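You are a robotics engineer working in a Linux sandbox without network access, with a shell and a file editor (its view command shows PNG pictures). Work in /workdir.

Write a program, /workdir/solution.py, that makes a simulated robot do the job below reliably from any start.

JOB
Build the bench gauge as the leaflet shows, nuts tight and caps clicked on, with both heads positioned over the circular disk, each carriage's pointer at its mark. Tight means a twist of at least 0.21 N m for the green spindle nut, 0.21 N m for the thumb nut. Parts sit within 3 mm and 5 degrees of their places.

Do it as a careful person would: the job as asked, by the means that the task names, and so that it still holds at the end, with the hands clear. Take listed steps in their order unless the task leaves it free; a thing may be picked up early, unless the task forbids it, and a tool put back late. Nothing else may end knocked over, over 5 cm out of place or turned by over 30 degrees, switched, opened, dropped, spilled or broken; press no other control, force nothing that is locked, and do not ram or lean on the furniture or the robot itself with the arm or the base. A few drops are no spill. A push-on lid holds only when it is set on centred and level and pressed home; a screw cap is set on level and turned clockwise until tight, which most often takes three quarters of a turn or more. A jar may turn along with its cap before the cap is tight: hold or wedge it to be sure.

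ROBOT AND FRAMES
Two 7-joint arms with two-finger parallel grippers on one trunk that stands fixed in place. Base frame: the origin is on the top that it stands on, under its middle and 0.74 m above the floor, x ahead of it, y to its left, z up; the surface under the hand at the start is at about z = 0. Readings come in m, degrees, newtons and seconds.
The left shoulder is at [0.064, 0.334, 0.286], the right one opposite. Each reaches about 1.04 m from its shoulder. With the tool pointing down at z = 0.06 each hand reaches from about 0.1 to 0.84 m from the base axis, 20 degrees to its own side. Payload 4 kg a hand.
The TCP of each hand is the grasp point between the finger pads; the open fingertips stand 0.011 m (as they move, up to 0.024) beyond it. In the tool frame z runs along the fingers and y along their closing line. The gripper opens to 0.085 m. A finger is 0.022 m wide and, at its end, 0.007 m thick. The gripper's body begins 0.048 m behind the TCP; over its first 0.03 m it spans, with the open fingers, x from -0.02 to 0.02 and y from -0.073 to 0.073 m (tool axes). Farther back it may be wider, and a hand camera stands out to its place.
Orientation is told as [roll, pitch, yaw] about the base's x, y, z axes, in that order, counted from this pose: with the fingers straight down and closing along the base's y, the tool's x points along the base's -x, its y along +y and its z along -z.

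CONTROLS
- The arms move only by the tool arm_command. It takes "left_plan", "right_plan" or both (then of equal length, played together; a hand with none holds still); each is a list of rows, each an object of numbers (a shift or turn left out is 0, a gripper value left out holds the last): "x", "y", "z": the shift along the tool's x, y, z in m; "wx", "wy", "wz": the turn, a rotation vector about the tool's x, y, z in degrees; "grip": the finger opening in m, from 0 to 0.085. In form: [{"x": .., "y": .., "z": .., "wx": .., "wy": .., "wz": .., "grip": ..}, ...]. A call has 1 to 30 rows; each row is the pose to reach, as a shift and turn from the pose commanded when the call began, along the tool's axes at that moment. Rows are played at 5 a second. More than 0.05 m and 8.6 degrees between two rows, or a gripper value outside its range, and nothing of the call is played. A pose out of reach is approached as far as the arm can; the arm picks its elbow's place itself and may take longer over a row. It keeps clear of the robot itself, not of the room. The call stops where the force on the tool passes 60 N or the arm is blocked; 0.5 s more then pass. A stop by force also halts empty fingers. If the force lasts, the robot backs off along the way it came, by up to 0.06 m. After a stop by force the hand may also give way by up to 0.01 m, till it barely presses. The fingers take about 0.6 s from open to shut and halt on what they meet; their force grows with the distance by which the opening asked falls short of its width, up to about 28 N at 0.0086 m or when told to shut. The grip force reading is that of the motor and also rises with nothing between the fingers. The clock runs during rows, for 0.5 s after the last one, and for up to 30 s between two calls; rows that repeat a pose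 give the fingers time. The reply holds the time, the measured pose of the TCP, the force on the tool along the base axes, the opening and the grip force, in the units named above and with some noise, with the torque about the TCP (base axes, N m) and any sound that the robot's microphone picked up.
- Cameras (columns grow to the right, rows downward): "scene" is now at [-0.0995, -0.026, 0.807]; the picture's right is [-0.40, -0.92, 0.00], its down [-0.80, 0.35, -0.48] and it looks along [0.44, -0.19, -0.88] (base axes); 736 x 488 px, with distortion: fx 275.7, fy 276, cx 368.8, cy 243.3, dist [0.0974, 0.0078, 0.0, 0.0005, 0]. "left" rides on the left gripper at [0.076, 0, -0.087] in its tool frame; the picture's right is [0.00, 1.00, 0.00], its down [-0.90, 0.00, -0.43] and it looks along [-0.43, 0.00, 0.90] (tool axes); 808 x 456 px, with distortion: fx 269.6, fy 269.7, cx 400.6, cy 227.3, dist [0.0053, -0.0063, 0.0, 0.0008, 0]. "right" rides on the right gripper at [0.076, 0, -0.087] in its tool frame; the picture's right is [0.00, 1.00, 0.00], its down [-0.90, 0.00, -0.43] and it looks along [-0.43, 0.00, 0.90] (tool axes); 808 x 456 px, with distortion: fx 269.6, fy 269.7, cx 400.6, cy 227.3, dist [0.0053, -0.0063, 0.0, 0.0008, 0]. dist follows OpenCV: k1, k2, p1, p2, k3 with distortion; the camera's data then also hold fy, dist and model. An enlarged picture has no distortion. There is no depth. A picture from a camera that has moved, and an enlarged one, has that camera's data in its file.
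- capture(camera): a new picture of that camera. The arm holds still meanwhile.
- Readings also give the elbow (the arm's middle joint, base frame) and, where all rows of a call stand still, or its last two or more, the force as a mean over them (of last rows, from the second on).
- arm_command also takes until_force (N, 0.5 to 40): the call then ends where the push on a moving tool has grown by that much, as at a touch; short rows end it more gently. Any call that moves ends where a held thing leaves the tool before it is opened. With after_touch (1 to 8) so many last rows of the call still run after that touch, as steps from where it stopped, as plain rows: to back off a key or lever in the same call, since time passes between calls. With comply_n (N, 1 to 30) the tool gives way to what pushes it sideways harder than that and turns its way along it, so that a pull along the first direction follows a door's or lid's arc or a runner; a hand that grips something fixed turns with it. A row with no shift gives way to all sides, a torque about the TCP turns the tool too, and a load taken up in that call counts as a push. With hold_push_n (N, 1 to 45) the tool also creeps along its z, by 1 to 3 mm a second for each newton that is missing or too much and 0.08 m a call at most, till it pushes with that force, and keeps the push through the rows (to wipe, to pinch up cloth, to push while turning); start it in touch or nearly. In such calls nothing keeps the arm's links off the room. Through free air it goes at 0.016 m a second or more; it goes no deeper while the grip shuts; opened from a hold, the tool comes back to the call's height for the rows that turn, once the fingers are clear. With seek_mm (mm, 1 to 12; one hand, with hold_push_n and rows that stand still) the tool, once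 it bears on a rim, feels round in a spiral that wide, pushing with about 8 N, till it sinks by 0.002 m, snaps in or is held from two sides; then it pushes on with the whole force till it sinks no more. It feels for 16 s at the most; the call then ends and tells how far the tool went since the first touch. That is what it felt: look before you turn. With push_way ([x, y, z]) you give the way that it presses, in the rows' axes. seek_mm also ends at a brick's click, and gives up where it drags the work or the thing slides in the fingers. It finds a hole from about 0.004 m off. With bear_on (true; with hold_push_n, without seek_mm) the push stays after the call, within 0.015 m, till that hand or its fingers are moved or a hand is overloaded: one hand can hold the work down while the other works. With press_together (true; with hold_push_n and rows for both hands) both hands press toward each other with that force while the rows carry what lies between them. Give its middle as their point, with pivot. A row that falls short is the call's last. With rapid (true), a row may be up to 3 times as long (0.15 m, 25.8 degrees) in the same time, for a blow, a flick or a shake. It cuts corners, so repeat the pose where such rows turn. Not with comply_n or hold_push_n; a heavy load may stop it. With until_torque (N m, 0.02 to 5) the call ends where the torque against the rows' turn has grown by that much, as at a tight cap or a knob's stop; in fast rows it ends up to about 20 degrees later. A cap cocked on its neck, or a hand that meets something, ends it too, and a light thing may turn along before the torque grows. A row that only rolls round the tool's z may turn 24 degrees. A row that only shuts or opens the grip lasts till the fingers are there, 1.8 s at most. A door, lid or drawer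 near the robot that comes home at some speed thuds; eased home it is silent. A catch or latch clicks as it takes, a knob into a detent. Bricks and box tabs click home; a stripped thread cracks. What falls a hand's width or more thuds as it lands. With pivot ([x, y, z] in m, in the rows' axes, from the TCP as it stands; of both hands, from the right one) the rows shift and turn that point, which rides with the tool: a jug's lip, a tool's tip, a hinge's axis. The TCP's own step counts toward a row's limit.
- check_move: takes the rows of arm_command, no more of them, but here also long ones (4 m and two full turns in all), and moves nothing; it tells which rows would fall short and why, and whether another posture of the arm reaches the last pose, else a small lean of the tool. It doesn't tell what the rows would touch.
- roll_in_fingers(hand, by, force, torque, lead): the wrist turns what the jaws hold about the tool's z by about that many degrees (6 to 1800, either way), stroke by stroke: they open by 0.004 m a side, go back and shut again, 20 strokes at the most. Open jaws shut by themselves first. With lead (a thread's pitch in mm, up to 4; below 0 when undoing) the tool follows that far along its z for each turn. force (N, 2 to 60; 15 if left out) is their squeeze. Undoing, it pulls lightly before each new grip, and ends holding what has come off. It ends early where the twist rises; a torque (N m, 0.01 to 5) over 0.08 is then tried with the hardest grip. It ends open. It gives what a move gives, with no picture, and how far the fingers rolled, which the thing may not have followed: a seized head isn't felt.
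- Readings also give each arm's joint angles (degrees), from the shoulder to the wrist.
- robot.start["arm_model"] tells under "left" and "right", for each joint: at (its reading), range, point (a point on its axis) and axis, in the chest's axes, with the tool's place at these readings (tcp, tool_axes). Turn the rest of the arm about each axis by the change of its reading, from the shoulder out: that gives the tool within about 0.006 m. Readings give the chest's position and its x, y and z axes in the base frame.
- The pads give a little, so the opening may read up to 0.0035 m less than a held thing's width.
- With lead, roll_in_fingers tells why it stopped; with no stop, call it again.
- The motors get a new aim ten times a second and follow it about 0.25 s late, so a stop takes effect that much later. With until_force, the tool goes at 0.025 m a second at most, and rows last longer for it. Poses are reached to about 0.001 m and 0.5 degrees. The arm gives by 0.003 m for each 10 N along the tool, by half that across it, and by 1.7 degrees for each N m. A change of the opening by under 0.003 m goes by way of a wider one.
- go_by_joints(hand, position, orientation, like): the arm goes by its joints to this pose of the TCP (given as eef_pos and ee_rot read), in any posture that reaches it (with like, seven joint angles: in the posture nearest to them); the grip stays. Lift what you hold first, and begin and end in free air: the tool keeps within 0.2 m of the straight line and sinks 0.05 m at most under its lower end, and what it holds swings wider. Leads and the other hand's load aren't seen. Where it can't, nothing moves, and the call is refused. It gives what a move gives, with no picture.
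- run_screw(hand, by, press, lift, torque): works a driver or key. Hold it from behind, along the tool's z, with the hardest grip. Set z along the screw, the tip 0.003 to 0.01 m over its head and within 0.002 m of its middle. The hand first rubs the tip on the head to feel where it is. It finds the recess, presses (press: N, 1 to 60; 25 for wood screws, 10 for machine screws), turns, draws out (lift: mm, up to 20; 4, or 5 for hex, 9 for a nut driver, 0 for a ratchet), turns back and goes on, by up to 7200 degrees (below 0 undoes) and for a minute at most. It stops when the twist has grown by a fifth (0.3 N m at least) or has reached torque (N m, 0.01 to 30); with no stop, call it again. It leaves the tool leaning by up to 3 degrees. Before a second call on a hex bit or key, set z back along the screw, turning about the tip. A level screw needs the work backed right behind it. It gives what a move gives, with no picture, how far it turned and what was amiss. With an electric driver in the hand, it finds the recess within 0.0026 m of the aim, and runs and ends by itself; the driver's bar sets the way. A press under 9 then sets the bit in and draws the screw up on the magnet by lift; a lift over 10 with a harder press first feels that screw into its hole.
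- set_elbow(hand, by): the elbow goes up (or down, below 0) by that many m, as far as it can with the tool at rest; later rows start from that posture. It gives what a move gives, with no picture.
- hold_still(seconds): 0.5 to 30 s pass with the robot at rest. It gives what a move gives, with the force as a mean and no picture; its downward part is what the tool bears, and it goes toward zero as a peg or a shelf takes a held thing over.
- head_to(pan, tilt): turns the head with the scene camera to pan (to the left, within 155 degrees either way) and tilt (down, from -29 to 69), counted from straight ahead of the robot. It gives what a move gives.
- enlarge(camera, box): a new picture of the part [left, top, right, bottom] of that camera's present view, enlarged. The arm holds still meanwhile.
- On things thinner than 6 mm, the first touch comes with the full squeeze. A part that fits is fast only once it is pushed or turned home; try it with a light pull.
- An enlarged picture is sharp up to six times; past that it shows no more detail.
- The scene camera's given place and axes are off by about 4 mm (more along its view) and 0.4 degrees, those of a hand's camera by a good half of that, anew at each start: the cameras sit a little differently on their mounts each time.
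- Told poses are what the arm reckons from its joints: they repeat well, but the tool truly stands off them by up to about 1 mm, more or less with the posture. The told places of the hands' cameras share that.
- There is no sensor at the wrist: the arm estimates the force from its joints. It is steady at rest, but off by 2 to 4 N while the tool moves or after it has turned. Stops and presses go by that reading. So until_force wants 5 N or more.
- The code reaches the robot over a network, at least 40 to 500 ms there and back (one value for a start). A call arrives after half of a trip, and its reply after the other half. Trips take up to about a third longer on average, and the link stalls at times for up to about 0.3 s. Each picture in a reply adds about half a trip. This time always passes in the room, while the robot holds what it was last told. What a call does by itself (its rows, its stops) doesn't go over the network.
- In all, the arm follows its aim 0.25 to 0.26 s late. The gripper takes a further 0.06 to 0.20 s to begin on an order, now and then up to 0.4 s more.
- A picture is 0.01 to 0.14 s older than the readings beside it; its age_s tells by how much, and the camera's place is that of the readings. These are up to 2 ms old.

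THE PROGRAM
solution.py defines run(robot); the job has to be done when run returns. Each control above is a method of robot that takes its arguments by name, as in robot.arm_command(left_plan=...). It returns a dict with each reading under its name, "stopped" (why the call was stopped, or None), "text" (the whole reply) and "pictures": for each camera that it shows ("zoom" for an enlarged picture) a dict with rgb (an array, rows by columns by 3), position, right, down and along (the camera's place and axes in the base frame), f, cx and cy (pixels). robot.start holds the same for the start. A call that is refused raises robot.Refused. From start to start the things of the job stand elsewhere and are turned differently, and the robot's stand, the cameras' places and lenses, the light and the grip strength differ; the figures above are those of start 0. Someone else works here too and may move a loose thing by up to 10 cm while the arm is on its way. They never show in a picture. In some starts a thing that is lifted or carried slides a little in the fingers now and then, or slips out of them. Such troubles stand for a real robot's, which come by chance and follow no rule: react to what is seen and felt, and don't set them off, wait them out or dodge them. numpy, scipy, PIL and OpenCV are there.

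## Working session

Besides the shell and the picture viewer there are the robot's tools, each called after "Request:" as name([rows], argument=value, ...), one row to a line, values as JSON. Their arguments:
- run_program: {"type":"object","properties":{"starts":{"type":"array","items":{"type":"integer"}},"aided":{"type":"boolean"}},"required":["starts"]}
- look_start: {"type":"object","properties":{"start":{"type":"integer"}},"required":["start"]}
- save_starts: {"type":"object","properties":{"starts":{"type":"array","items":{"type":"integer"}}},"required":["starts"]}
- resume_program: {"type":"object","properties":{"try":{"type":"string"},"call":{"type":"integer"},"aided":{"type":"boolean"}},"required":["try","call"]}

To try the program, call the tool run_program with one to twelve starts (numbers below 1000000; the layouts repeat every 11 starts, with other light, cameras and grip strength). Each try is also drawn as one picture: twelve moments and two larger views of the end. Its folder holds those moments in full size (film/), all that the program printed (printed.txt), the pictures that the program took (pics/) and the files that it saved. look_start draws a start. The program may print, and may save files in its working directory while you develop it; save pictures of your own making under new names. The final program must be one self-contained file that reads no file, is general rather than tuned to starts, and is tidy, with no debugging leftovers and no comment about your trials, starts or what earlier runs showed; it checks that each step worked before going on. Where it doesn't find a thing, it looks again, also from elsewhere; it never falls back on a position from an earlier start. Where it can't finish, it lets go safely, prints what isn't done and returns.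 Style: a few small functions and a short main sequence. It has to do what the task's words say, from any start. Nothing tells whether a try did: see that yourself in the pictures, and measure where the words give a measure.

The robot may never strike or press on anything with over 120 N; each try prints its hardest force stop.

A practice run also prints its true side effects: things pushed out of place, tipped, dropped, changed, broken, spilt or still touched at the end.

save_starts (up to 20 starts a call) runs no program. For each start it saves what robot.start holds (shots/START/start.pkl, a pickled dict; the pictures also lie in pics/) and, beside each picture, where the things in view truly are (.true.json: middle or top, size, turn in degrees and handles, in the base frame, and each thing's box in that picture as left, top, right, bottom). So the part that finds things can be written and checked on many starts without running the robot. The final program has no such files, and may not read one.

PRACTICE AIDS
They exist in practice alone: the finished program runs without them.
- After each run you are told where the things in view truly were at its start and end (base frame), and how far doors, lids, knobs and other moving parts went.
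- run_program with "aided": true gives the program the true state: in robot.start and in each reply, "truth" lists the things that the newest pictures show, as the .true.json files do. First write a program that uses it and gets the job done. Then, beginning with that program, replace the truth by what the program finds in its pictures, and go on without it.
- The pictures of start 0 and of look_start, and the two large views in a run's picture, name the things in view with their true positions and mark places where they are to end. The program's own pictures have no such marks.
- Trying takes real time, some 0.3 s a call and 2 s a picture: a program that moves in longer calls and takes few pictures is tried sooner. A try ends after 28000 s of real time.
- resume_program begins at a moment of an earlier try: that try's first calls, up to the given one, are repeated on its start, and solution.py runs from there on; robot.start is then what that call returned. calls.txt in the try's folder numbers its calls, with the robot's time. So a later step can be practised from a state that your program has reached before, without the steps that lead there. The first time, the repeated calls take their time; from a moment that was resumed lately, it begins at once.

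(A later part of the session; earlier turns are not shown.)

```bash
cd /workdir; cat dev/a_head.py dev/b_view.py dev/c_parts.py
```

```text
"""Builds the bench gauge of the leaflet with two arms and their hand cameras."""
from dataclasses import dataclass, field
from functools import lru_cache
from itertools import product

import cv2
import numpy as np
from scipy.ndimage import map_coordinates
from scipy.optimize import least_squares, minimize
from scipy.spatial.transform import Rotation

MM = 0.001
X, Y, UP = np.eye(3)
DOWN = np.diag([-1.0, 1.0, -1.0])       # tool axes with the fingers straight down
OPEN = 0.085


class Mishap(Exception):
    """Something went wrong that another try may put right."""


class Failed(Exception):
    """A step that could not be done."""


# ---------------------------------------------------------------- geometry

def vec(*values):
    return np.array(values, float)


def length(v):
    return float(np.linalg.norm(v))


def unit(v):
    return v / length(v)


def turn(axis, degrees):
    return Rotation.from_rotvec(np.radians(degrees) * np.asarray(axis, float)).as_matrix()


def swing_between(a, b):
    """The rotation vector, in degrees and in a's axes, that takes axes a to axes b."""
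    return Rotation.from_matrix(a.T @ b).as_rotvec(degrees=True)


def angle_between(a, b):
    return float(np.degrees(np.arccos(np.clip(unit(a) @ unit(b), -1, 1))))


def heading(degrees):
    return vec(np.cos(np.radians(degrees)), np.sin(np.radians(degrees)), 0)


def bearing(v):
    return float(np.degrees(np.arctan2(v[1], v[0])))


def wrap(angle, period=360.0):
    return (angle + period / 2) % period - period / 2


def apart(a, b):
    """Distance in plan view."""
    return float(np.hypot(a[0] - b[0], a[1] - b[1]))


def at_height(p, z):
    return vec(p[0], p[1], z)


@dataclass(eq=False)
class Pose:
    at: np.ndarray
    axes: np.ndarray = field(default_factory=lambda: np.eye(3))

    def __matmul__(self, other):
        return Pose(self.of(other.at), self.axes @ other.axes)

    def __add__(self, shift):
        return Pose(self.at + shift, self.axes)

    def of(self, points):
        return points @ self.axes.T + self.at

    def inverse(self):
        return Pose(-self.at @ self.axes, self.axes.T)

    def spun(self, degrees):
        return Pose(self.at, self.axes @ turn(UP, degrees))

    def backed(self, distance):
        return self + -distance * self.axes[:, 2]

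    @property
    def tilt(self):
        return angle_between(self.axes[:, 2], UP)


def between(poses, step, swing):
    """Poses that lead from the first through the others, at most step and swing apart."""
    dense = []
    for a, b in zip(poses, poses[1:]):
        spin = swing_between(a.axes, b.axes)
        n = max(1, int(np.ceil(max(length(b.at - a.at) / step, length(spin) / swing))))
        dense += [Pose(a.at + (b.at - a.at) * k / n, a.axes @ turn(spin, k / n)) for k in range(1, n + 1)]
    return dense


@dataclass(eq=False)
class Solid:
    """A box, or a drum round its z axis."""
    pose: Pose
    half: np.ndarray
    round: bool = False
    chamfers: tuple = (0.0, 0.0)        # of a drum's lower and upper edge, in mm

    def skin(self, spacing):
        """Points all over its surface."""
        ticks = [np.linspace(-1, 1, int(np.ceil(2 * h / spacing)) + 1) for h in self.half]
        points = np.array(list(product(*ticks)))
        points = points[np.abs(points).max(1) > 0.999]
        if self.round:
            flat = points[:, :2]
            flat *= (np.abs(flat).max(1) / np.maximum(np.linalg.norm(flat, axis=1), 1e-9))[:, None]
        return self.pose.of(points * self.half)


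def block(x0, x1, y0, y1, z0, z1):
    """A box between bounds given in mm."""
    low, high = vec(x0, y0, z0) * MM, vec(x1, y1, z1) * MM
    return Solid(Pose((low + high) / 2), np.abs(high - low) / 2)


def drum(radius, z0, z1, x=0.0, y=0.0, chamfers=(0.0, 0.0)):
    """An upright cylinder, given in mm."""
    return Solid(Pose(vec(x, y, (z0 + z1) / 2) * MM), vec(radius, radius, (z1 - z0) / 2) * MM, True, chamfers)


def placed(solids, pose):
    return [Solid(pose @ s.pose, s.half, s.round) for s in solids]


class Room:
    """A set of solids to measure distances to."""

    def __init__(self, solids):
        self.solids = list(solids)
        self.centres = np.array([s.pose.at for s in self.solids])[:, None]
        self.axes = np.array([s.pose.axes for s in self.solids])
        self.halves = np.array([s.half for s in self.solids])[:, None]
        self.round = np.array([s.round for s in self.solids])

    def __add__(self, solids):
        return Room(self.solids + solids)

    def distance(self, points):
        local = np.abs((points.reshape(-1, 3) - self.centres) @ self.axes)
        local[self.round, :, 0] = np.hypot(local[self.round, :, 0], local[self.round, :, 1])
        local[self.round, :, 1] = 0
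        over = local - self.halves
        signed = np.sqrt((np.maximum(over, 0) ** 2).sum(-1)) + np.minimum(over.max(-1), 0)
        return signed.min(0).reshape(points.shape[:-1])

    def reach(self, starts, ends):
        """For each line from a start to its end, the share of it that runs free before it enters a solid."""
        origin = (starts - self.centres) @ self.axes
        way = (ends - starts) @ self.axes + 1e-12
        half = self.halves - 0.2 * MM
        near, far = (-np.sign(way) * half - origin) / way, (np.sign(way) * half - origin) / way
        o, w, radius = origin[self.round, :, :2], way[self.round, :, :2], half[self.round, :, 0]
        closest = -(o * w).sum(-1) / (w * w).sum(-1)
        chord = (radius ** 2 - ((o + closest[..., None] * w) ** 2).sum(-1)) / (w * w).sum(-1)
        chord = np.where(chord > 0, np.sqrt(np.abs(chord)), -1)
        near[self.round, :, :2], far[self.round, :, :2] = (closest - chord)[..., None], (closest + chord)[..., None]
        enter, leave = near.max(-1), far.min(-1)
        return np.where((enter < leave) & (leave > 0), np.clip(enter, 0, 1), 1).min(0)

    def hides(self, points, eye):
        return self.reach(points + 0.002 * (eye - points), np.broadcast_to(eye, points.shape)) < 1


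# ---------------------------------------------------------------- pictures

HUES = {"red": (357, 16, 0.40), "yellow": (43, 15, 0.45), "green": (145, 25, 0.5), "blue": (220, 13, 0.36)}


class View:
    """An enlarged picture with its camera, corrected by the mount error and arm bias that were calibrated."""

    def __init__(self, picture, fix=np.zeros(6), bias=np.zeros(3), hand=()):
        self.picture, self.rgb, self.hand = picture, picture["rgb"], list(hand)
        axes = np.array([picture["right"], picture["down"], picture["along"]], float).T
        self.origin = np.array(picture["position"], float) + axes @ fix[:3] - bias
        self.axes = axes @ Rotation.from_rotvec(fix[3:]).as_matrix()
        self.f, self.middle = picture["f"], vec(picture["cx"], picture["cy"])
        self.cache = {}

    def pixel(self, points):
        local = (points - self.origin) @ self.axes
        return local[..., :2] / np.maximum(local[..., 2:], 1e-3) * self.f + self.middle

    def on_level(self, pixels, z):
        rays = np.insert((pixels - self.middle) / self.f, 2, 1, axis=-1) @ self.axes.T
        return self.origin + rays * (z - self.origin[2]) / np.minimum(rays[..., 2:], -1e-3)

    def shows(self, points, margin=2):
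        uv = self.pixel(points)
        return np.all((uv >= margin) & (uv < np.array(self.rgb.shape[1::-1]) - margin), axis=-1)

    def grain(self, point):
        """The size of a pixel at a point."""
        return length(point - self.origin) / self.f

    def sample(self, image, points):
        return map_coordinates(image, self.pixel(points).T[::-1], output=float, order=1)

    def mask(self, colour):
        """Where the picture has a colour; "plain" is none of the strong ones, and not black."""
        if colour not in self.cache:
            soft = cv2.GaussianBlur(self.rgb.astype(np.float32), (0, 0), 0.8)
            hue, saturation, value = cv2.split(cv2.cvtColor(soft, cv2.COLOR_RGB2HSV))
            if colour == "plain":
                mask = (saturation < 0.35) & (value > 0.55 * np.percentile(value, 80))
            elif colour == "dark":
                mask = value < 0.75 * np.percentile(value, 90)
            else:
                middle, spread, least = HUES[colour]
                mask = (np.abs(wrap(hue - middle)) < spread) & (saturation > least) & (value > 22)
            self.cache[colour] = mask.astype(np.uint8)
        return self.cache[colour]

    def blobs(self, colour):
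        """The middle pixel and the area of each patch of a colour, the largest first."""
        _, _, stats, middles = cv2.connectedComponentsWithStats(self.mask(colour))
        return sorted(zip(middles[1:], stats[1:, cv2.CC_STAT_AREA]), key=lambda blob: -blob[1])

    def plan(self, centre, half, step):
        """The picture redrawn as a plan of the level through centre, and that plan's grid of points."""
        ticks = np.arange(-round(half / step), round(half / step) + 1) * step
        grid = centre + np.stack([*np.meshgrid(ticks, ticks), np.zeros((len(ticks),) * 2)], -1)
        source = cv2.GaussianBlur(self.rgb, (0, 0), max(0.4 * step / self.grain(centre), 0.3))
        uv = self.pixel(grid).astype(np.float32)
        return cv2.remap(source, uv, None, cv2.INTER_LINEAR, borderMode=cv2.BORDER_REPLICATE), grid

    def edges(self, blur):
        if blur not in self.cache:
            self.cache[blur] = cv2.split(edge_field(self.rgb, blur))
        return self.cache[blur]


def edge_field(rgb, blur):
    """Edges as (cos, sin) of twice their normal's angle; near 1 long on any clear edge, whatever its contrast."""
    image = cv2.GaussianBlur(np.log(rgb.astype(np.float32) + 12), (0, 0), blur)
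    gx, gy = (cv2.Sobel(image, cv2.CV_32F, *order, scale=blur / 8) for order in ((1, 0), (0, 1)))
    doubled = np.stack([(gx * gx - gy * gy).sum(-1), (2 * gx * gy).sum(-1)], -1)
    power = np.linalg.norm(doubled, axis=-1)
    nearby = cv2.dilate(power, np.ones((2 * round(1.2 * blur) + 1,) * 2, np.uint8))
    return doubled / (nearby + float(np.clip(6 * np.median(power), 1.5e-4, 1e-3)))[..., None]


def circle(radius, z, x=0.0, y=0.0):
    """An outline, given in mm: rows of a point and the direction of the edge there."""
    a = np.linspace(0, 2 * np.pi, int(np.clip(4 * radius, 20, 72)), endpoint=False)
    return np.c_[(x + radius * np.cos(a)) * MM, (y + radius * np.sin(a)) * MM, 0 * a + z * MM,
                 -np.sin(a), np.cos(a), 0 * a]


def line(a, b):
    a, b = np.asarray(a, float), np.asarray(b, float)
    count = int(np.clip(length(b - a) / 1.6, 2, 24))
    return np.c_[np.linspace(a, b, count + 2)[1:-1] * MM, np.tile(unit(b - a), (count, 1))]


def polygon(corners, z):
    return np.vstack([line((*a, z), (*b, z)) for a, b in zip(corners, [*corners[1:], corners[0]])])


def moved(outline, pose):
    return np.c_[pose.of(outline[:, :3]), outline[:, 3:] @ pose.axes.T]


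def agreement(view, outline, blur):
    """How well the picture has edges along an outline that run its way (-1 to 1)."""
    along = view.pixel(outline[:, :3] + 1e-4 * outline[:, 3:]) - view.pixel(outline[:, :3])
    twice = 2 * np.arctan2(along[:, 1], along[:, 0])
    cos, sin = (view.sample(image, outline[:, :3]) for image in view.edges(blur))
    return float(np.mean(-cos * np.cos(twice) - sin * np.sin(twice)))


def search(view, outlines, centre, half, count=1):
    """Slide outlines over the level through centre: the best matches, as (index of the outline, shift)."""
    flats = [[view.on_level(view.pixel(o[:, :3] + k * o[:, 3:]), centre[2]) - centre for k in (0, 1e-4)]
             for o in outlines]
    extent = max(np.abs(points).max() for points, _ in flats)
    step = max(view.grain(centre), extent / 70, half / 250)
    size = int(extent / step) + 2
    image, grid = view.plan(centre, half + size * step, step)
    edges = edge_field(image, 1.0) * view.shows(grid)[..., None].astype(np.float32)
    scores = []
    for points, ahead in flats:
        twice = 2 * np.arctan2(*(ahead - points).T[1::-1])
        template = np.zeros((2 * size + 1, 2 * size + 1, 2), np.float32)
        np.add.at(template, tuple(np.round(points / step).astype(int).T[1::-1] + size),
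                  -np.c_[np.cos(twice), np.sin(twice)] / len(points))
        scores.append(cv2.matchTemplate(edges, template, cv2.TM_CCORR))
    best, which, found = np.max(scores, 0), np.argmax(scores, 0), []
    for _ in range(count):
        row, col = np.unravel_index(best.argmax(), best.shape)
        found.append((which[row, col], grid[row + size, col + size] - centre))
        cv2.circle(best, (int(col), int(row)), max(size // 2, 3), -1.0, -1)
    return found


def refine(views, outlines, pose, moves, pivot, blurs=(2.6, 1.2)):
    """Shift and turn a pose by the given moves (rows of m and degrees) till its outlines lie best on the edges."""
    def changed(x):
        shift, spin = np.split(x @ moves, 2)
        return Pose(pivot + shift, turn(spin, 1)) @ (pose + -pivot)

    def misfit(x, blur):
        now = changed(x)
        return -np.mean([agreement(view, moved(outline, now), blur) for view, outline in zip(views, outlines)])

    x = np.zeros(len(moves))
    for blur in blurs:
        simplex = x + np.vstack([0 * x, np.eye(len(x))]) * blur / 2
        result = minimize(misfit, x, (blur,), method="Nelder-Mead",
                          options=dict(initial_simplex=simplex, xatol=0.04, fatol=2e-3, maxfev=100 * len(x)))
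        x = result.x
    return changed(x), -float(result.fun)


# ---------------------------------------------------------------- the things of the job

@dataclass(eq=False)
class Kind:
    """What a thing looks like and how it is held, in its own frame: z along its axis, the origin at its foot."""
    name: str
    solids: list
    marks: list                     # edges that the solids do not have
    colour: str
    paint: np.ndarray               # an outline whose points have that colour
    count: int = 1
    width: float = 0.0              # between the fingers
    tips: tuple = ()                # heights for the fingertips, the best first
    period: float = 0.0             # degrees after which it looks the same again; 0 if round
    spots: tuple = (0.0,)           # places along its x where it can be gripped
    straight: bool = False          # has to be held along its axis to be fitted
    printed: bool = False           # has no edges but its marks
    gain: float = 1.0               # on its score, where many of its edges are faint
    rests_on: tuple = ()            # (tilt, height of the foot) for each way in which it can lie tipped over

    def __post_init__(self):
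        self.skin = np.vstack([solid.skin(12 * MM) for solid in self.solids])
        self.height = self.skin[:, 2].max()
        self.middle = self.paint[:, 2].mean() * UP
        self.radius = np.hypot(*self.skin.T[:2]).max()

    def outline(self, eye):
        """Its edges, with those that a drum has only for an eye at that place in its frame."""
        rows = list(self.marks)
        for solid in () if self.printed else self.solids:
            (x, y, z), (a, b, c) = solid.pose.at / MM, solid.half / MM
            if solid.round:
                low, high = z - c + solid.chamfers[0], z + c - solid.chamfers[1]
                rims = {(a - solid.chamfers[0], z - c), (a, low), (a, high), (a - solid.chamfers[1], z + c)}
                rows += [circle(*rim, x, y) for rim in sorted(rims)]
                sight = eye / MM - (x, y, 0)
                if np.hypot(*sight[:2]) > 1.2 * a:
                    spread = np.degrees(np.arccos(a / np.hypot(*sight[:2])))
                    flanks = [a * heading(bearing(sight) + side * spread) + (x, y, 0) for side in (-1, 1)]
                    rows += [line(p + low * UP, p + high * UP) for p in flanks]
            else:
                corners = [(x - a, y - b), (x + a, y - b), (x + a, y + b), (x - a, y + b)]
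                rows += [polygon(corners, z - c), polygon(corners, z + c)]
        return np.vstack(rows)


def washer(name, radius, height, bore, colour, boss=0, **more):
    """A ring, on a narrower boss if it is a nut."""
    body = [drum(radius, boss, height, chamfers=(0, 0.55))] + [drum(9, 0, boss)] * (boss > 0)
    return Kind(name, body, [circle(bore + 1, height)], colour,
                circle((radius + bore) / 2, height), width=2 * radius * MM, **more)


def plug(name, radius, height, colour, **more):
    return Kind(name, [drum(radius, 0, height, chamfers=(0, 1.2))], [], colour,
                np.vstack([circle(radius / 2, height), circle(radius, height / 2)]), width=2 * radius * MM,
                rests_on=((90, radius * MM), (180, height * MM)), **more)


def head(name, radius, top, band, colour, **more):
    """A shank with a pointed foot, a body with a band of colour, and a pin for the cap."""
    solids = [drum(10.8, 0, 61.5, chamfers=(6, 0)), drum(radius, 61.5, top, chamfers=(0, 1)),
              drum(5, top, top + PEG, chamfers=(0, 1))]
    return Kind(name, solids, [circle(radius + 0.1, z) for z in band], colour, circle(radius, np.mean(band)),
                width=2 * radius * MM, gain=1.25, **more)


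PEG = 8                                 # the length of a head's pin, in mm
PIN_BEARINGS, PIN_RADIUS = (0, 120, 240), 48.5
PINS = [PIN_RADIUS * heading(a)[:2] for a in PIN_BEARINGS]

RING = washer("spacer ring", 24, 10, 13.5, "yellow", tips=(2,), rests_on=((90, 0.024),))
TURNTABLE = Kind("turntable", [drum(62, 0, 10), drum(21.7, 10, 28), *(drum(3, 10, 19, *p) for p in PINS)],
                 [circle(61.7, 10), circle(21.7, 28), polygon([16.3 * heading(a)[:2] for a in PIN_BEARINGS], 28),
                  *(circle(2.6, 19, *p)[::2] for p in PINS)],
                 "plain", circle(35, 10), width=0.0435, tips=(13,), period=120, printed=True, gain=1.15)
REST = plug("disk rest", 8, 18, "yellow", count=3, tips=(5, 9))
DISK = Kind("disk", [drum(60, 0, 4), drum(16, 4, 20)], [circle(4.7, 20), circle(54.3, 4), circle(52.2, 4)],
            "dark", circle(11, 20), width=0.032, tips=(8,))
COLLAR = washer("clamp collar", 16, 10, 4.4, "plain", tips=(2,), rests_on=((90, 0.016),))
GREEN_NUT = washer("green spindle nut", 16.3, 15, 4.2, "green", boss=4.5, tips=(5,), straight=True, rests_on=((90, 0.0163),))
BRACKET = Kind("head bracket", [block(-58.5, 58.5, -18, 18, 0, 12)],
               [circle(11.5, 12, 40.8), circle(3.5, 12, -6.1), circle(4.6, 12, -34.7)], "plain", circle(8, 12, 12),
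               count=2, width=0.036, tips=(2,), period=360, spots=(-0.01, 0.015, -0.035, 0.04))
THUMB_NUT = washer("thumb nut", 14.8, 15, 4.2, "yellow", boss=4.5, count=2, tips=(5,), straight=True, rests_on=((90, 0.0148),))
SENSOR_HEAD = head("sensor head", 22, 90, (69.9, 76.9), "blue", tips=(67, 75, 80), rests_on=((78.3, 0.009),))
ARM_HEAD = head("arm head", 16, 102, (69, 77.6), "red", tips=(75, 83, 67), rests_on=((85, 0.010),))
FILTER_CAP = plug("filter cap", 11, 22, "blue", tips=(6, 10), straight=True)
LAMP_CAP = plug("lamp cap", 11, 22, "red", tips=(6, 10), straight=True)
HEADS, CAPS = (SENSOR_HEAD, ARM_HEAD), (FILTER_CAP, LAMP_CAP)
LOOSE = (RING, TURNTABLE, REST, DISK, COLLAR, GREEN_NUT, BRACKET, THUMB_NUT, *HEADS, *CAPS)

RACK = Kind("rack", [block(-62.5, 62.5, -26, 26, 0, 72)], [circle(12, 72, -34.6), circle(12, 72, 34.6)],
            "dark", circle(10, 72), period=180)

# The gauge's frame has its origin on the bench under the spindle, and x away from the bridge.
FLANGE = Kind("flange", [drum(27.3, 28, 40)], [], "plain", circle(22, 40))
STAND = [drum(13, 40, 77), drum(4, 77, 117.5),
         block(-124, 73, -190, 190, 0, 28), block(-116, -76, -175, 175, 101, 140), block(-157, -117, -180, 180, 141, 148.5),
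         *(block(-120, -72, side * 140, side * 180, 0, 150) for side in (-1, 1)),
         *(block(-58, -34, side * 190, side * 212, 0, 7) for side in (-1, 1))]
RAIL = -0.076                           # the x of the carriages' studs
SIDES = {"blue": 1, "red": -1}
CARRIAGES = {colour: Kind(colour + " carriage", [block(-35, 42.5, -24.7, 24.7, 145, 154), drum(4, 154, 175), drum(3, 154, 164, 29)],
                          [line((-35, side * 7.5, 152), (-57.5, 0, 152)) for side in (-1, 1)], colour,
                          np.vstack([line((-32, y, 154), (32, y, 154)) for y in (-21.5, 21.5)]),
                          width=0.05, tips=(147,), period=360, gain=1.15) for colour in SIDES}
MARKS = {colour: Kind(colour + " mark", [block(-78, -58, -8, 8, 149.1, 149.2)],
                      [polygon([(-78, -7.9), (-78, 7.9), (-58, 0)], 149.2)], colour, circle(2, 149.2, -71), printed=True)
         for colour in SIDES}


def shoulders(radius, bottom):
    return [drum(radius, bottom, 650, 60, y) for y in (330, -330)]


BENCH = vec(-0.10, -0.84), vec(0.53, 0.42)          # corners of the area where things may lie
SURROUNDINGS = [block(-900, 900, -1500, 1500, -200, 0),                             # the bench
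                drum(52, 0, 120), drum(20, 0, 900),                                 # the trunk
                *shoulders(48, 0), *shoulders(64, 220),
                block(-200, 40, -880, -420, 0, 280)]                                # the leaflet's easel


@dataclass(eq=False)
class Thing:
    kind: Kind
    pose: Pose
    score: float = 1.0
    fitted: bool = False

    @property
    def solids(self):
        return placed(self.kind.solids, self.pose)

    @property
    def middle(self):
        return self.pose.of(self.kind.middle)
```

```bash
cd /workdir; cat dev/d_arm.py dev/e_ways.py
```

```text
# ---------------------------------------------------------------- arms

CAMERA = Pose(vec(0.076, 0, -0.087), np.array([[0, 1, 0], [-0.9026, 0, -0.4305], [-0.4305, 0, 0.9026]]).T)
ROW_KEYS = ("x", "y", "z", "wx", "wy", "wz")
STRETCH = 0.255, 0.705                  # the least and the most from the shoulder to the wrist
REAR = -0.05                            # an elbow stays ahead of this x, clear of the wall behind the robot
WRIST = 0.31                            # from the TCP back to the wrist's middle


def tool(yaw, lean=0.0):
    """Tool axes: yaw about the vertical; lean tips the hand's back away from its camera."""
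    return turn(UP, yaw) @ turn(Y, lean) @ DOWN


def tip_reach(opening):
    """How far the fingertips stand beyond the TCP at an opening."""
    return 0.0572 * np.sqrt(1 - ((opening / 2 - 0.005) / 0.0572) ** 2) - 0.0322


def finger_solids(opening):
    gap, tip = opening / 2 / MM, tip_reach(opening) / MM
    return [block(-half, half, side * (gap + inner), side * (gap + outer), back, front) for side in (-1, 1)
            for half, inner, outer, back, front in ((11, 0, 7, tip - 7, tip), (11, 0, 14, tip - 38, tip - 7),
                                                    (14, 5, 32, -48, tip - 38))]


def finger_edges():
    """The straight edges of the open fingers that the camera sees, in the tool frame."""
    gap, back = 42.6, tip_reach(OPEN) / MM - 37.5
    return np.vstack([line((x0, side * (gap + y0), back), (x1, side * (gap + y1), back + run)) for side in (-1, 1)
                      for x0, y0, x1, y1, run in ((11, 0, 11, 0, 31), (11, 1.5, 11, 1.5, 31), (11, 6.6, 11, 6.6, 31),
                                                  (-11, 0, -11, 0, 31), (11, 0, -11, 0, 0), (11, 1.5, 11, 6.6, 0))])


@lru_cache(maxsize=None)
def hand_points(opening):
    """Points on the fingers, and points on the rest of the hand, in the tool frame."""
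    knee, knuckle = 35 + 460 * opening, 62 + 140 * opening
    body = [block(-20, 20, -knee, knee, -60, -48), block(-20, 20, -knuckle, knuckle, -95, -60), drum(40, -135, -80),
            drum(46, -350, -135), block(40, 100, -16, 16, -114, -78), block(0, 80, -46, 46, -158, -137),
            block(-54, 0, -25, 25, -118, -80)]
    return (np.vstack([s.skin(13 * MM) for s in finger_solids(opening)]),
            np.vstack([s.skin(24 * MM if s.round else 20 * MM) for s in body]))


class Chain:
    """The joints of one arm, to tell postures beforehand."""

    def __init__(self, model, chest):
        self.at, self.limits = np.array(model["at"]), np.array(model["range"]).T
        self.points, self.directions = np.array(model["point"]) + chest, np.array(model["axis"])
        self.tool = Pose(np.array(model["tcp"]) + chest, np.array(model["tool_axes"]).T)
        self.shoulder = self.points[1]

    def forward(self, angles):
        """The tool's pose, and each joint's place and direction."""
        spins = Rotation.from_rotvec(self.directions * np.radians(angles - self.at)[:, None]).as_matrix()
        link, places, directions = Pose(np.zeros(3)), [], []
        for point, direction, spin in zip(self.points, self.directions, spins):
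            places.append(link.of(point))
            directions.append(link.axes @ direction)
            link = link @ Pose(point - spin @ point, spin)
        return link @ self.tool, np.array(places), np.array(directions)

    def stretch(self, pose):
        return length(pose.backed(WRIST).at - self.shoulder)

    def approach(self, angles, pose, free):
        """One least step of some joints toward a pose; with the error and the elbow's x before that step."""
        now, places, directions = self.forward(angles)
        error = np.r_[pose.at - now.at, 0.2 * Rotation.from_matrix(pose.axes @ now.axes.T).as_rotvec()]
        jacobian = np.c_[np.cross(directions, now.at - places), 0.2 * directions].T * free
        step = np.degrees(jacobian.T @ np.linalg.solve(jacobian @ jacobian.T + 1e-5 * np.eye(6), error))
        return angles + step * min(1, 40 / (np.abs(step).max() + 1e-9)), length(error), places[3, 0]

    def posture(self, pose, margin=5.0):
        """Joint angles for a pose with the elbow up, or None if a joint comes near its end or the elbow near the wall."""
        if not STRETCH[0] < self.stretch(pose) < STRETCH[1]:
            return None
        angles = vec(self.directions[0, 2] * bearing(pose.backed(WRIST).at - self.shoulder), 25, 0, 95, 0, 60, 0)
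        for _ in range(25):
            angles, error, elbow = self.approach(angles, pose, vec(1, 1, 0, 1, 1, 1, 1))
            if error < 0.5 * MM:
                angles = wrap(angles)
                inside = np.all((angles > self.limits[0] + margin) & (angles < self.limits[1] - margin))
                return angles if inside and abs(angles[4]) < 100 and elbow > REAR else None
        return None


class Arm:
    """One arm with its gripper and camera; keeps the newest readings."""

    def __init__(self, robot, side):
        self.robot, self.side, self.reply = robot, side, robot.start
        self.lens = robot.start["pictures"][side]
        self.chain = Chain(robot.start["arm_model"][side], np.array(robot.start["chest position"]))
        self.fix, self.bias = np.zeros(6), np.zeros(3)
        self.aim = self.pose                    # the commanded pose, which rows count from
        self.parked, self.heard = False, []

    def call(self, control, **arguments):
        try:
            reply = getattr(self.robot, control)(**arguments)
        except self.robot.Refused as refusal:
            raise Mishap(f"{control} was refused for the {self.side} arm: {refusal}")
        if self.side + "_eef_pos" in reply:
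            self.reply = reply
        self.heard += [line for line in reply["text"].splitlines() if line.startswith("heard")]
        return reply

    def reading(self, name):
        return np.array(self.reply[f"{self.side}_{name}"], float)

    @property
    def pose(self):
        return Pose(self.reading("eef_pos") - self.bias,
                    Rotation.from_euler("xyz", self.reading("ee_rot"), degrees=True).as_matrix() @ DOWN)

    @property
    def width(self):
        return float(self.reading("grip_width"))

    def play(self, rows, **options):
        return self.call("arm_command", **{self.side + "_plan": rows}, **options)

    def row(self, pose):
        shift, spin = self.aim.inverse().of(pose.at), swing_between(self.aim.axes, pose.axes)
        return dict(zip(ROW_KEYS, map(float, (*shift, *spin))))

    def reaim(self, goal=None):
        """Pull the reckoned aim toward the readings: a little after a free move to a goal, else all the way."""
        now = self.pose
        if goal is not None and length(self.reading("wrist_force")) > 10:
            self.aim = goal
        elif goal is None or length(now.at - goal.at) > 3 * MM:
            self.aim = now
        else:
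            self.aim = Pose(goal.at + 0.35 * (now.at - goal.at), goal.axes @ turn(swing_between(goal.axes, now.axes), 0.35))

    def follow(self, poses, step=0.045, swing=8.0, grip=None, **options):
        """Go through the poses; returns why the arm stopped short, or None."""
        dense = between([self.aim, *poses], step, swing)
        while dense:
            count = next((k for k, pose in enumerate(dense[:30]) if length(swing_between(self.aim.axes, pose.axes)) > 62), 30)
            part, dense = dense[:count], dense[count:]
            rows = [self.row(pose) if grip is None else dict(self.row(pose), grip=float(grip)) for pose in part]
            reply = self.play(rows, **options)
            if "on the row's line" in reply["text"]:
                self.aim = min(between([self.aim, *part], 0.3 * MM, 1.0), key=lambda pose: length(pose.at - self.pose.at))
            elif reply["stopped"]:
                self.reaim()
            elif "out of reach" in reply["text"] and length(self.pose.at - part[-1].at) > 3 * MM:
                self.aim = part[-1]
                self.play([self.row(pose) for pose in between([self.aim, self.pose], 0.045, 8.0)[:30]])
                self.reaim()
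                return "the pose is out of its reach"
            else:
                self.reaim(part[-1])
            if reply["stopped"]:
                return reply["stopped"]
        return None

    def go(self, poses, **options):
        why = self.follow(poses, **options)
        if why:
            raise Mishap(f"the {self.side} arm stopped: {why}")

    def hurry(self, poses, grip=None):
        self.go([*poses, poses[-1]], step=0.09, swing=16.0, rapid=True, grip=grip)

    def settle(self, pose):
        """Take out what is left of the pose error."""
        for _ in range(4):
            if apart(self.pose.at, pose.at) < 0.45 * MM:
                break
            self.go([pose])

    def jump(self, pose):
        """Go by the joints, into the posture with the elbow up."""
        angles = Rotation.from_matrix(pose.axes @ DOWN).as_euler("xyz", degrees=True)
        self.call("go_by_joints", hand=self.side, position=(pose.at + self.bias).tolist(),
                  orientation=angles.tolist(), like=self.chain.posture(pose, 0).tolist())
        self.reaim(pose)
        if length(self.pose.at - pose.at) > 10 * MM:
            self.reaim()
            raise Mishap(f"the {self.side} arm did not arrive")

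    def spares_wall(self, poses):
        """Whether the elbow, which swings as the tool twists, stays off the wall on the way through the poses."""
        angles, elbows = self.reading("joint angles"), []
        for pose in between([self.aim, *poses, poses[-1]], 0.01, 3.0):
            angles, _, elbow = self.chain.approach(angles, pose, np.ones(7))
            elbows.append(elbow)
        return min(elbows) > min(REAR - 0.05, elbows[0] - 0.005)

    def reaches(self, poses):
        """Whether the arm can go through these poses from here, by the robot's own account too."""
        rows = [self.row(pose) for pose in poses]
        return self.spares_wall(poses) and "fall short" not in self.call("check_move", **{self.side + "_plan": rows})["text"]

    def grip(self, opening):
        self.play([{"grip": float(np.clip(opening, 0, OPEN))}])
        return self.width

    def look(self, point, span):
        """An enlarged picture, about span high, around a point; the camera is placed by the tool's own reading."""
        self.call("hold_still", seconds=0.5)
        local = (self.pose @ CAMERA).inverse().of(point)
        frame = np.array(self.lens["rgb"].shape[1::-1])
        half = np.clip(span / 2 * self.lens["f"] / local[2], frame[1] / 12, frame[1] / 2) * frame / frame[1]
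        middle = np.clip(local[:2] / local[2] * self.lens["f"] + (self.lens["cx"], self.lens["cy"]), half, frame - half)
        box = [int(v) for v in (*(middle - half), *(middle + half))]
        picture = self.call("enlarge", camera=self.side, box=box)["pictures"]["zoom"]
        axes = View(picture).axes @ CAMERA.axes.T
        picture = dict(picture, position=self.reading("eef_pos") + axes @ CAMERA.at)
        palm = [block(-20, 20, -74, 74, -95, -48)]
        return View(picture, self.fix, self.bias, placed(finger_solids(min(self.width, OPEN)) + palm, self.pose))


# ---------------------------------------------------------------- ways through the room

HIGH = 0.30                             # the TCP is clear of everything on the bench from here up


def gaps(pose, opening, room):
    """The room left round each point of the hand, less the margin that it needs."""
    fingers, body = hand_points(round(opening, 3))
    distances = room.distance(pose.of(np.vstack([fingers, body])))
    return distances - np.r_[np.full(len(fingers), 1 * MM), np.full(len(body), 3 * MM)]


def passable(arm, poses, opening, room, margin=0.0, load=None):
    """Whether the arm can run through the poses in one posture, with hand and load clear of the room."""
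    dense = [poses[0], *between(poses, 0.012, 10.0)]
    if any(not STRETCH[0] < arm.chain.stretch(pose) < STRETCH[1] for pose in dense):
        return False
    if load is not None and room.distance(np.array([pose.of(load) for pose in dense])).min() < margin:
        return False
    spare, last = 0.0, dense[0]
    for pose in dense:
        spare -= length(pose.at - last.at) + 0.2 * np.abs(pose.axes - last.axes).sum()
        if spare <= 0:
            spare = gaps(pose, opening, room).min() - margin
        if spare < 0:
            return False
        last = pose
    postures = [arm.chain.posture(pose) for pose in dense[::4] + dense[-1:]]
    return all(angles is not None for angles in postures) and np.abs(np.diff(postures, axis=0)).max() < 90


def strain(arm, pose, angles):
    """A cost for postures near the ends of the arm's reach or of the wrist's roll."""
    return 300 * max(abs(arm.chain.stretch(pose) - 0.47) - 0.15, 0) + 0.12 * max(abs(angles[6]) - 90, 0)


def overhead(arm, pose):
    """A pose high above the given one, moved in or out as far as the arm's reach asks."""
    high = Pose(at_height(pose.at, max(pose.at[2], HIGH)), pose.axes)
    wrist = high.backed(WRIST).at - arm.chain.shoulder
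    level = at_height(wrist, 0)
    wanted = np.sqrt(max(np.clip(length(wrist), 0.28, 0.68) ** 2 - wrist[2] ** 2, 0.01))
    options = [high + ((wanted + more) * unit(level) - level) for more in (0, 0.03, 0.06, 0.09, 0.12, 0.16)]
    return next((option for option in options if arm.chain.posture(option) is not None), options[0])


def exits(pose):
    """First legs away from a pose, the plainest first: back along the fingers, then perhaps aside."""
    aside = [reach * heading(angle) for reach in (0.025, 0.05) for angle in range(0, 360, 45)]
    return ([[pose, pose.backed(back)] for back in (0, 0.04, 0.08, 0.14)]
            + [[pose, pose.backed(back), pose.backed(back) + shift] for back in (0.007, 0.022, 0.05) for shift in aside])


def ascent(arm, pose, opening, room):
    """A clear way from a pose up to the travelling height, or None."""
    for legs in exits(pose):
        way = legs + [overhead(arm, legs[-1])]
        if passable(arm, way[-2:], opening, room, 3 * MM * (len(legs) > 2)) and passable(arm, legs, opening, room):
            return way
    return None


def sweep(start, goal, twist, bulge):
    """Poses from start to goal that twist about the vertical by so much, on a line bent sideways by bulge."""
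    tilt = Rotation.from_matrix(turn(UP, -twist) @ goal.axes @ start.axes.T).as_rotvec(degrees=True)
    across = np.cross(UP, heading(bearing(goal.at - start.at)))
    return [Pose(start.at + s * (goal.at - start.at) + 4 * s * (1 - s) * bulge * across,
                 turn(UP, s * twist) @ turn(tilt, s) @ start.axes) for s in np.linspace(0, 1, 9)]


def carry_way(arm, start, goal, kind, grasp, room):
    """A low, clear way for a held thing: out of what it sits in, up, across and down to the goal; or None."""
    opening, load, sitting = kind.width, grasp.inverse().of(kind.skin), start @ grasp.inverse()
    draws = [start + draw * (sitting.axes[:, 2] if sitting.tilt < 10 else UP) for draw in np.arange(0.005, 0.1, 0.005)]
    lifted = next((pose for pose in draws if room.distance(pose.of(load)).min() > -1 * MM), draws[0])
    _, _, z, w = Rotation.from_matrix(goal.axes @ start.axes.T).as_quat()
    twist = 2 * np.degrees(np.arctan2(z, w))
    first, last = arm.chain.posture(start, 0), arm.chain.posture(goal, 0)
    by_joints = 0 if first is None or last is None else arm.chain.directions[0, 2] * (last - first)[[0, 6]].sum()
    twist = by_joints + wrap(twist - by_joints)
    leaves = [legs for legs in exits(lifted) if passable(arm, legs, opening, room, -2 * MM, load)]
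    for rise in np.arange(0.01, 0.28, 0.02):
        level = max(lifted.at[2], goal.at[2] - 0.01) + rise
        top = Pose(at_height(goal.at, level), goal.axes)
        if not passable(arm, [top, goal], opening, room, -2 * MM):
            return None
        ways = (legs + [Pose(at_height(legs[-1].at, level), start.axes)] for legs in leaves if legs[-1].at[2] <= level)
        for _, way in zip(range(3), (way for way in ways if passable(arm, way[-2:], opening, room, -2 * MM, load))):
            for bulge in (0, 0.07, -0.07, 0.15, -0.15):
                across = sweep(way[-1], top, twist, bulge)
                if passable(arm, across[1:], opening, room, 7 * MM, load) and passable(arm, across[:2], opening, room, 0, load):
                    return way + across[1:] + [goal]
    return None


def viewpoints(arm, point, back, room, opening, unlike=()):
    """Ways down to poses from which the camera sees a point, the best first; unlike lists eyes to differ from."""
    options = []
    for yaw, lean in product(range(0, 360, 30), (0, 15, -15, 30, -30, 45, -45)):
        pose = Pose(point, tool(yaw, lean)).backed(back)
        eye = pose.of(CAMERA.at)
        angles = arm.chain.posture(pose)
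        if angles is not None and all(angle_between(eye - point, other - point) > 28 for other in unlike):
            travel = np.abs(angles - arm.reading("joint angles")).max()
            options.append((angle_between(eye - point, UP) + 0.4 * abs(lean) + 0.05 * travel + strain(arm, pose, angles), pose))
    for _, pose in sorted(options, key=lambda option: option[0]):
        eye = pose.of(CAMERA.at)
        near = point + 0.012 * np.array([X, -X, Y, -Y]) + 0.03 * unit(eye - point)
        if not room.hides(near, eye).any() and passable(arm, [pose], opening, room, 10 * MM):
            way = ascent(arm, pose, opening, room)
            if way:
                yield way[::-1]
```

```bash
cd /workdir; cat dev/f_find.py dev/g_cell.py
```

```text
# ---------------------------------------------------------------- finding things in pictures

SURE = 0.40                             # the least score of a thing that is really there
SLIDES = np.array([[MM, 0, 0, 0, 0, 0], [0, MM, 0, 0, 0, 0]])
RISE = np.array([[0, 0, MM, 0, 0, 0]])
SPIN = np.array([[0, 0, 0, 0, 0, 1.5]])


def in_sight(rows, kind, pose, view, room):
    """Those rows of a thing's outline that the view shows, and their share of all that face the camera."""
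    points = pose.of(rows[:, :3])
    facing = ~Room(placed(kind.solids, pose)).hides(points, view.origin)
    free = facing & view.shows(points) & ~(room + view.hand).hides(points, view.origin)
    return rows[free], free.sum() / max(facing.sum(), 1)


def outline_in(view, kind, pose, room):
    return in_sight(kind.outline(pose.inverse().of(view.origin)), kind, pose, view, room)


def fit(kind, pose, views, room, moves):
    """The thing near a pose that suits the views best, scored by its edges, its colour and how much is seen."""
    for blurs in ((4.0, 2.0), (1.2,)):
        sights = [(view, *outline_in(view, kind, pose, room)) for view in views]
        sights = [sight for sight in sights if sight[2] > 0.2]
        if not sights:
            return Thing(kind, pose, 0.0)
        seeing, outlines, shares = zip(*sights)
        scale = np.mean([view.grain(pose.at) for view in seeing]) / MM
        pose, score = refine(seeing, outlines, pose, moves * scale, pose.of(kind.middle), blurs)
    paint = np.concatenate([view.sample(view.mask(kind.colour), pose.of(in_sight(kind.paint, kind, pose, view, room)[0][:, :3]))
                            for view in seeing])
    coloured = paint.mean() if len(paint) else 0.5
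    return Thing(kind, pose, kind.gain * score * min(1, 0.3 + coloured) * min(1, max(shares) / 0.55))


def attitudes(kind, tipped):
    """The poses in which a thing may rest on a level surface at the origin."""
    if not tipped:
        return [Pose(np.zeros(3)).spun(yaw) for yaw in np.arange(0, kind.period or 1, 4)]
    return [Pose(foot * UP, turn(UP, yaw) @ turn(Y, tilt)) for tilt, foot in kind.rests_on
            for yaw in range(0, 1 if tilt == 180 else 360, 10)]


def level_moves(kind, pose):
    return np.vstack([SLIDES, SPIN]) if kind.period or 30 < pose.tilt < 150 else SLIDES


def match(kind, poses, view, room, half):
    """The best fit among some poses of a thing, each free to slide by half."""
    outlines = [moved(in_sight(kind.outline(p.inverse().of(view.origin)), kind, p, view, room)[0], p) for p in poses]
    usable = [k for k, outline in enumerate(outlines) if len(outline) > max(0.5 * max(map(len, outlines)), 15)]
    if not usable:
        return Thing(kind, poses[0], 0.0)
    (k, shift), = search(view, [outlines[k] for k in usable], poses[usable[0]].of(kind.middle), half)
    pose = poses[usable[k]] + shift
    return fit(kind, pose, [view], room, level_moves(kind, pose))


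def match_at(kind, pixel, ground, view, room, tipped=False):
    """The best fit of a thing that rests at the height of ground with its middle seen near a pixel."""
    poses = [pose + (view.on_level(pixel, ground + pose.of(kind.middle)[2]) - pose.of(kind.middle))
             for pose in attitudes(kind, tipped)]
    return match(kind, poses, view, room, 6 * MM + 0.5 * min(kind.radius, 0.025))


def grounds(view, pixel, room):
    """The heights of the level surfaces on which something seen at a pixel may rest."""
    end = view.on_level(pixel, -0.01)
    hit = view.origin + room.reach(view.origin[None], end[None])[0] * (end - view.origin)
    return [0.0, hit[2]] if hit[2] > 5 * MM and room.distance(hit + 3 * MM * UP) > 2 * MM else [0.0]


def on_bench(point):
    return bool(np.all((point[:2] > BENCH[0]) & (point[:2] < BENCH[1])))


def leads(kind, view, centre, half, ground=0.0):
    """Pixels at which a kind of thing may be: patches of its colour, or else places with the edges of its top."""
    if kind.colour in HUES:
        area = np.prod(np.ptp(kind.paint[:, :2], axis=0)) / view.grain(centre) ** 2
        pixels = [pixel for pixel, size in view.blobs(kind.colour) if 0.03 * area < size < 9 * area]
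    else:
        rows = kind.outline(UP)
        top = rows[np.abs(rows[:, 2] - kind.middle[2]) < 0.1 * MM]
        poses = [pose + at_height(centre, ground) for pose in attitudes(kind, False)]
        middle = poses[0].of(kind.middle)
        pixels = [view.pixel(middle + shift)
                  for _, shift in search(view, [moved(top, pose) for pose in poses], middle, half, kind.count + 2)]
    return [pixel for pixel in pixels if on_bench(view.on_level(pixel, ground + kind.middle[2]))]


def sightings(kind, view, room, centre, half):
    """All things of a kind that a view seems to show."""
    found = []
    for pixel in leads(kind, view, centre, half):
        for ground in grounds(view, pixel, room):
            found.append(match_at(kind, pixel, ground, view, room))
            if kind.rests_on and found[-1].score < 0.6:
                found.append(match_at(kind, pixel, ground, view, room, tipped=True))
    return [thing for thing in found if thing.score > SURE + 0.08 * (thing.pose.tilt > 30)]


def overlap(a, b):
    """Whether two sightings claim the same place; a head may hang in the rack."""
    if RACK in (a.kind, b.kind) and {a.kind, b.kind} & set(HEADS):
        return False
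    return any(Room(one.solids).distance(other.pose.of(other.kind.skin * 0.8 + 0.2 * other.kind.middle)).min() < -1 * MM
               for one, other in ((a, b), (b, a))) or length(a.middle - b.middle) < 8 * MM


# ---------------------------------------------------------------- the work cell

SURVEY = {"right": [(0.42, -0.30), (0.40, -0.60), (0.17, -0.60), (0.11, -0.38), (0.08, -0.17)],
          "left": [(0.42, 0.06), (0.17, 0.10)]}


class Cell:
    """The two arms and all that is known about the bench."""

    def __init__(self, robot):
        self.arms = {side: Arm(robot, side) for side in ("right", "left")}
        self.gauge = None
        self.things = []
        self.last_seen = {}                 # for each kind, where one of it went missing

    def room(self, without=()):
        """All solids, less those of some things."""
        stand = placed(STAND + FLANGE.solids, self.gauge) if self.gauge else []
        return Room(SURROUNDINGS + stand + [s for thing in self.things if thing not in without for s in thing.solids])

    def bare(self):
        """The solids of the bench and of the gauge as far as it is built."""
        return self.room([thing for thing in self.things if not thing.fitted])

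    def all(self, kind):
        return [thing for thing in self.things if thing.kind is kind]

    def rise(self, arm):
        if arm.pose.at[2] < HIGH - 0.01:
            way = ascent(arm, arm.aim, arm.width, self.room())
            arm.hurry(way[1:] if way else [arm.aim.backed(0.03), overhead(arm, arm.aim.backed(0.03))])

    def leap(self, arm, pose):
        """Rise and go by the joints; where the robot finds no way, by way of a place ahead of the shoulder."""
        self.rise(arm)
        try:
            arm.jump(pose)
        except Mishap:
            arm.go([Pose(at_height(arm.chain.shoulder, 0.4) + 0.36 * unit(at_height(arm.aim.at - arm.chain.shoulder, 0)),
                         arm.aim.axes)])
            arm.jump(pose)

    def park(self, arm):
        if not arm.parked:
            outward = 50 * np.sign(arm.chain.shoulder[1])
            self.leap(arm, Pose(at_height(arm.chain.shoulder, 0.38) + 0.36 * heading(outward), tool(outward + 180)))
            arm.parked = True

    def travel(self, arm, way, opening):
        """Bring an empty hand down a way that begins at the travelling height."""
        for other in self.arms.values():
            if other is not arm:
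                self.park(other)
        arm.parked = False
        goal, room = way[-1], self.room()
        near = length(goal.at - arm.aim.at) < 0.35 and length(swing_between(arm.aim.axes, goal.axes)) < 65
        near = near and abs(arm.reading("joint angles")[2]) < 20 and arm.spares_wall([goal])
        if near and passable(arm, [arm.aim, goal], OPEN, room, 12 * MM):
            return arm.hurry([goal], opening)
        self.leap(arm, way[0])
        if not arm.reaches(way[1:]):
            raise Mishap(f"the {arm.side} arm cannot come down there")
        arm.hurry(way[1:], opening)

    def view(self, point, back, span, arms=None, unlike=()):
        """A picture of a point, from back above it, by the first of the arms that finds a place to see it from."""
        for arm in arms or sorted(self.arms.values(), key=lambda a: apart(a.chain.shoulder, point) + 0.25 * a.parked):
            ways = viewpoints(arm, point, back, self.bare(), OPEN, unlike)
            for _, way in zip(range(3), (way for way in ways if passable(arm, way, OPEN, self.room()))):
                try:
                    self.travel(arm, way, OPEN)
                    return arm.look(point, span)
                except Mishap as mishap:
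                    print(mishap)
        return None

    def admit(self, found):
        """Take the best sightings as things, as far as any of their kinds are missing."""
        for thing in sorted(found, key=lambda t: -t.score):
            if len(self.all(thing.kind)) < thing.kind.count and not any(overlap(thing, known) for known in self.things):
                self.things.append(thing)

    def lose(self, thing, place):
        self.things.remove(thing)
        self.last_seen[thing.kind] = place

    def missing(self, kinds):
        return [kind for kind in kinds if len(self.all(kind)) < kind.count]


def find_gauge(cell):
    """Place the gauge roughly by its two carriages."""
    found = []
    for point in (vec(0.27, -0.22, 0), vec(0.3, -0.5, 0), vec(0.3, 0.05, 0), vec(0.36, -0.25, 0), vec(0.18, -0.2, 0)):
        view = cell.view(point, 0.38, 0.45, [cell.arms["right"]])
        for kind in CARRIAGES.values() if view else ():
            found += [thing for thing in sightings(kind, view, cell.bare(), point, 0.3)]
        if {thing.kind for thing in found} == set(CARRIAGES.values()):
            cell.admit(found)
            blue, red = (cell.all(CARRIAGES[colour])[0] for colour in ("blue", "red"))
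            blue.fitted = red.fitted = True
            rail = Pose((blue.pose.at + red.pose.at) / 2).spun(bearing(blue.pose.at - red.pose.at) - 90)
            cell.gauge = Pose(rail.of(-RAIL * X), rail.axes)
            return
    raise Failed("the gauge was not found")


def calibration_ways(arm, flange, room):
    """Poses all round the spindle, near and far, leaning toward the arm as far as its reach asks."""
    toward = bearing(flange - arm.chain.shoulder)
    for yaw, back in ((90, 0.26), (90, 0.15), (180, 0.15), (180, 0.26), (270, 0.26), (270, 0.15)):
        for tip in (0, -10, 10, -20, 20, -30):
            pose = Pose(flange, turn(heading(toward + 90), tip) @ tool(toward + yaw)).backed(back)
            way = passable(arm, [pose], OPEN, room, 10 * MM) and ascent(arm, pose, OPEN, room)
            if way:
                yield way[::-1]
                break


def finger_sights(arm):
    """Corners of the open fingers, with the pixels at which the camera sees them."""
    edges = finger_edges()
    view = arm.look(arm.pose.of(edges[:, :3].mean(0)), 0.085)
    hand = Pose(view.origin, view.axes) @ CAMERA.inverse()
    guesses = (hand @ Pose(vec(*shift) * MM) for shift in product(range(-6, 7), range(-6, 7), range(-9, 10, 2)))
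    guess = max(guesses, key=lambda pose: agreement(view, moved(edges, pose), 4.0))
    seen, score = refine([view], [edges], guess, np.diag([0.15 * MM] * 3 + [0.25] * 3), guess.of(edges[:, :3].mean(0)),
                         (2.6, 1.2, 1.2))
    corners = np.array(list(product(*zip(edges[:, :3].min(0), edges[:, :3].max(0)))))
    log('fingers', round(score, 2), hand.inverse().of(seen.at) / MM, swing_between(hand.axes, seen.axes))
    return [(view, view.pixel(seen.of(corner)), hand.of(corner)) for corner in corners] if score > 0.6 else []


def calibrate(cell, arm):
    """Find the error of a camera's mount, and where its arm reckons the spindle, from the flange and the fingers."""
    flanges, fingers, pose, half = [], [], cell.gauge, 0.05
    room = Room(SURROUNDINGS + placed(STAND[2:], cell.gauge))
    for way in calibration_ways(arm, cell.gauge.of(FLANGE.middle), cell.room()):
        cell.travel(arm, way, OPEN)
        fingers = fingers or finger_sights(arm)
        view = arm.look(pose.of(FLANGE.middle), 0.07 + 2 * half)
        near = match(FLANGE, [pose], view, room, half)
        flange = fit(FLANGE, near.pose, [view], room + placed(STAND[:2], near.pose), np.vstack([SLIDES, 3 * RISE]))
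        log('flange', show(flange))
        if flange.score > SURE:
            flanges.append((view, view.pixel(flange.middle)))
            pose, half = Pose(at_height(near.pose.at, 0), pose.axes), 0.012

    def misfit(x):
        sights = [(*sight, 0.2 * MM) for sight in fingers] + [(*sight, x[6:], 0.3 * MM) for sight in flanges]
        seen = [(View(view.picture, x[:6]).pixel(point) - pixel) * view.grain(point) / doubt
                for view, pixel, point, doubt in sights]
        return np.r_[np.ravel(seen), x[:3] / (2.5 * MM), x[3:6] / 0.0045, (x[8] - FLANGE.height) / (0.7 * MM)]

    if len(flanges) < 4:
        raise Failed(f"the {arm.side} camera did not see the spindle often enough")
    result = least_squares(misfit, np.r_[np.zeros(6), pose.of(FLANGE.middle)], x_scale=MM, loss="soft_l1")
    arm.fix = result.x[:6]
    return at_height(result.x[6:], 0)


def survey(cell, side, eyes):
    """Look over one arm's part of the bench, from other places than before; returns what is seen."""
    found = []
    for place in SURVEY[side]:
        point = vec(*place, 0)
        view = cell.view(point, 0.32, 0.36, [cell.arms[side]], eyes.setdefault(place, []))
        if view:
            eyes[place].append(view.origin)
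            for kind in cell.missing((*LOOSE, RACK)):
                found += sightings(kind, view, cell.bare(), point, 0.27)
    return found


def take_stock(cell):
    """Find the gauge, calibrate both cameras on it, and find the parts."""
    find_gauge(cell)
    right, left = cell.arms["right"], cell.arms["left"]
    cell.gauge = Pose(calibrate(cell, right), cell.gauge.axes)
    eyes = {}
    found = survey(cell, "right", eyes)
    left.bias = calibrate(cell, left) - cell.gauge.at
    left.aim = left.aim + -left.bias
    cell.admit(found + survey(cell, "left", eyes))
    for side in ("left", "right") * 2:
        if cell.missing(LOOSE):
            cell.admit(survey(cell, side, eyes))


def hunt(cell, kind):
    """Look for a missing thing: round the place where it was last, and then all over the bench."""
    wanted = len(cell.all(kind)) + 1
    if kind in cell.last_seen:
        above = at_height(cell.last_seen[kind], 0.5)
        place = above - cell.room().reach(above[None], above[None] - 0.6 * UP)[0] * 0.6 * UP
        eyes = []
        while len(eyes) < 3 and len(cell.all(kind)) < wanted:
            view = cell.view(place, 0.26, 0.28, unlike=eyes)
            if view is None:
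                break
            eyes.append(view.origin)
            cell.admit(sightings(kind, view, cell.room(), place, 0.2))
    eyes = {}
    for side in ("right", "left") * 2:
        if len(cell.all(kind)) < wanted:
            cell.admit(survey(cell, side, eyes))
    if len(cell.all(kind)) < wanted:
        raise Failed(f"the {kind.name} was not found")


def measure(cell, thing, views=()):
    """A thing's whole pose, with its height and tilt, from two sides."""
    kind, views, room = thing.kind, list(views), cell.room([thing])
    middle = thing.pose.of(kind.height / 2 * UP)
    while len(views) < 2:
        view = cell.view(middle, 0.13 + kind.height / 2, 0.05 + max(kind.height, 2 * kind.radius),
                         unlike=[v.origin for v in views] or [middle + UP])
        if view is None:
            break
        views.append(view)
    if not views:
        raise Mishap(f"there is no place to see the {kind.name} from")
    tilts = np.c_[np.zeros((2, 3)), thing.pose.axes.T[:2] * 0.08 / max(kind.height, 2 * kind.radius)]
    moves = np.vstack([SLIDES, RISE, tilts, SPIN][:3 + bool(kind.period)])
    starts = [match(kind, [thing.pose + z * UP], views[0], room, 0.012).pose for z in (0, 0.006, 0.012, -0.006)]
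    found = max((fit(kind, start, views, room, moves) for start in starts), key=lambda found: found.score)
    if found.pose.tilt < 4 and found.pose.at[2] < 4 * MM:
        standing = Pose(at_height(found.middle, 0)).spun(bearing(found.pose.axes[:, 0]))
        return fit(kind, standing, views, room, level_moves(kind, standing))
    return found
```

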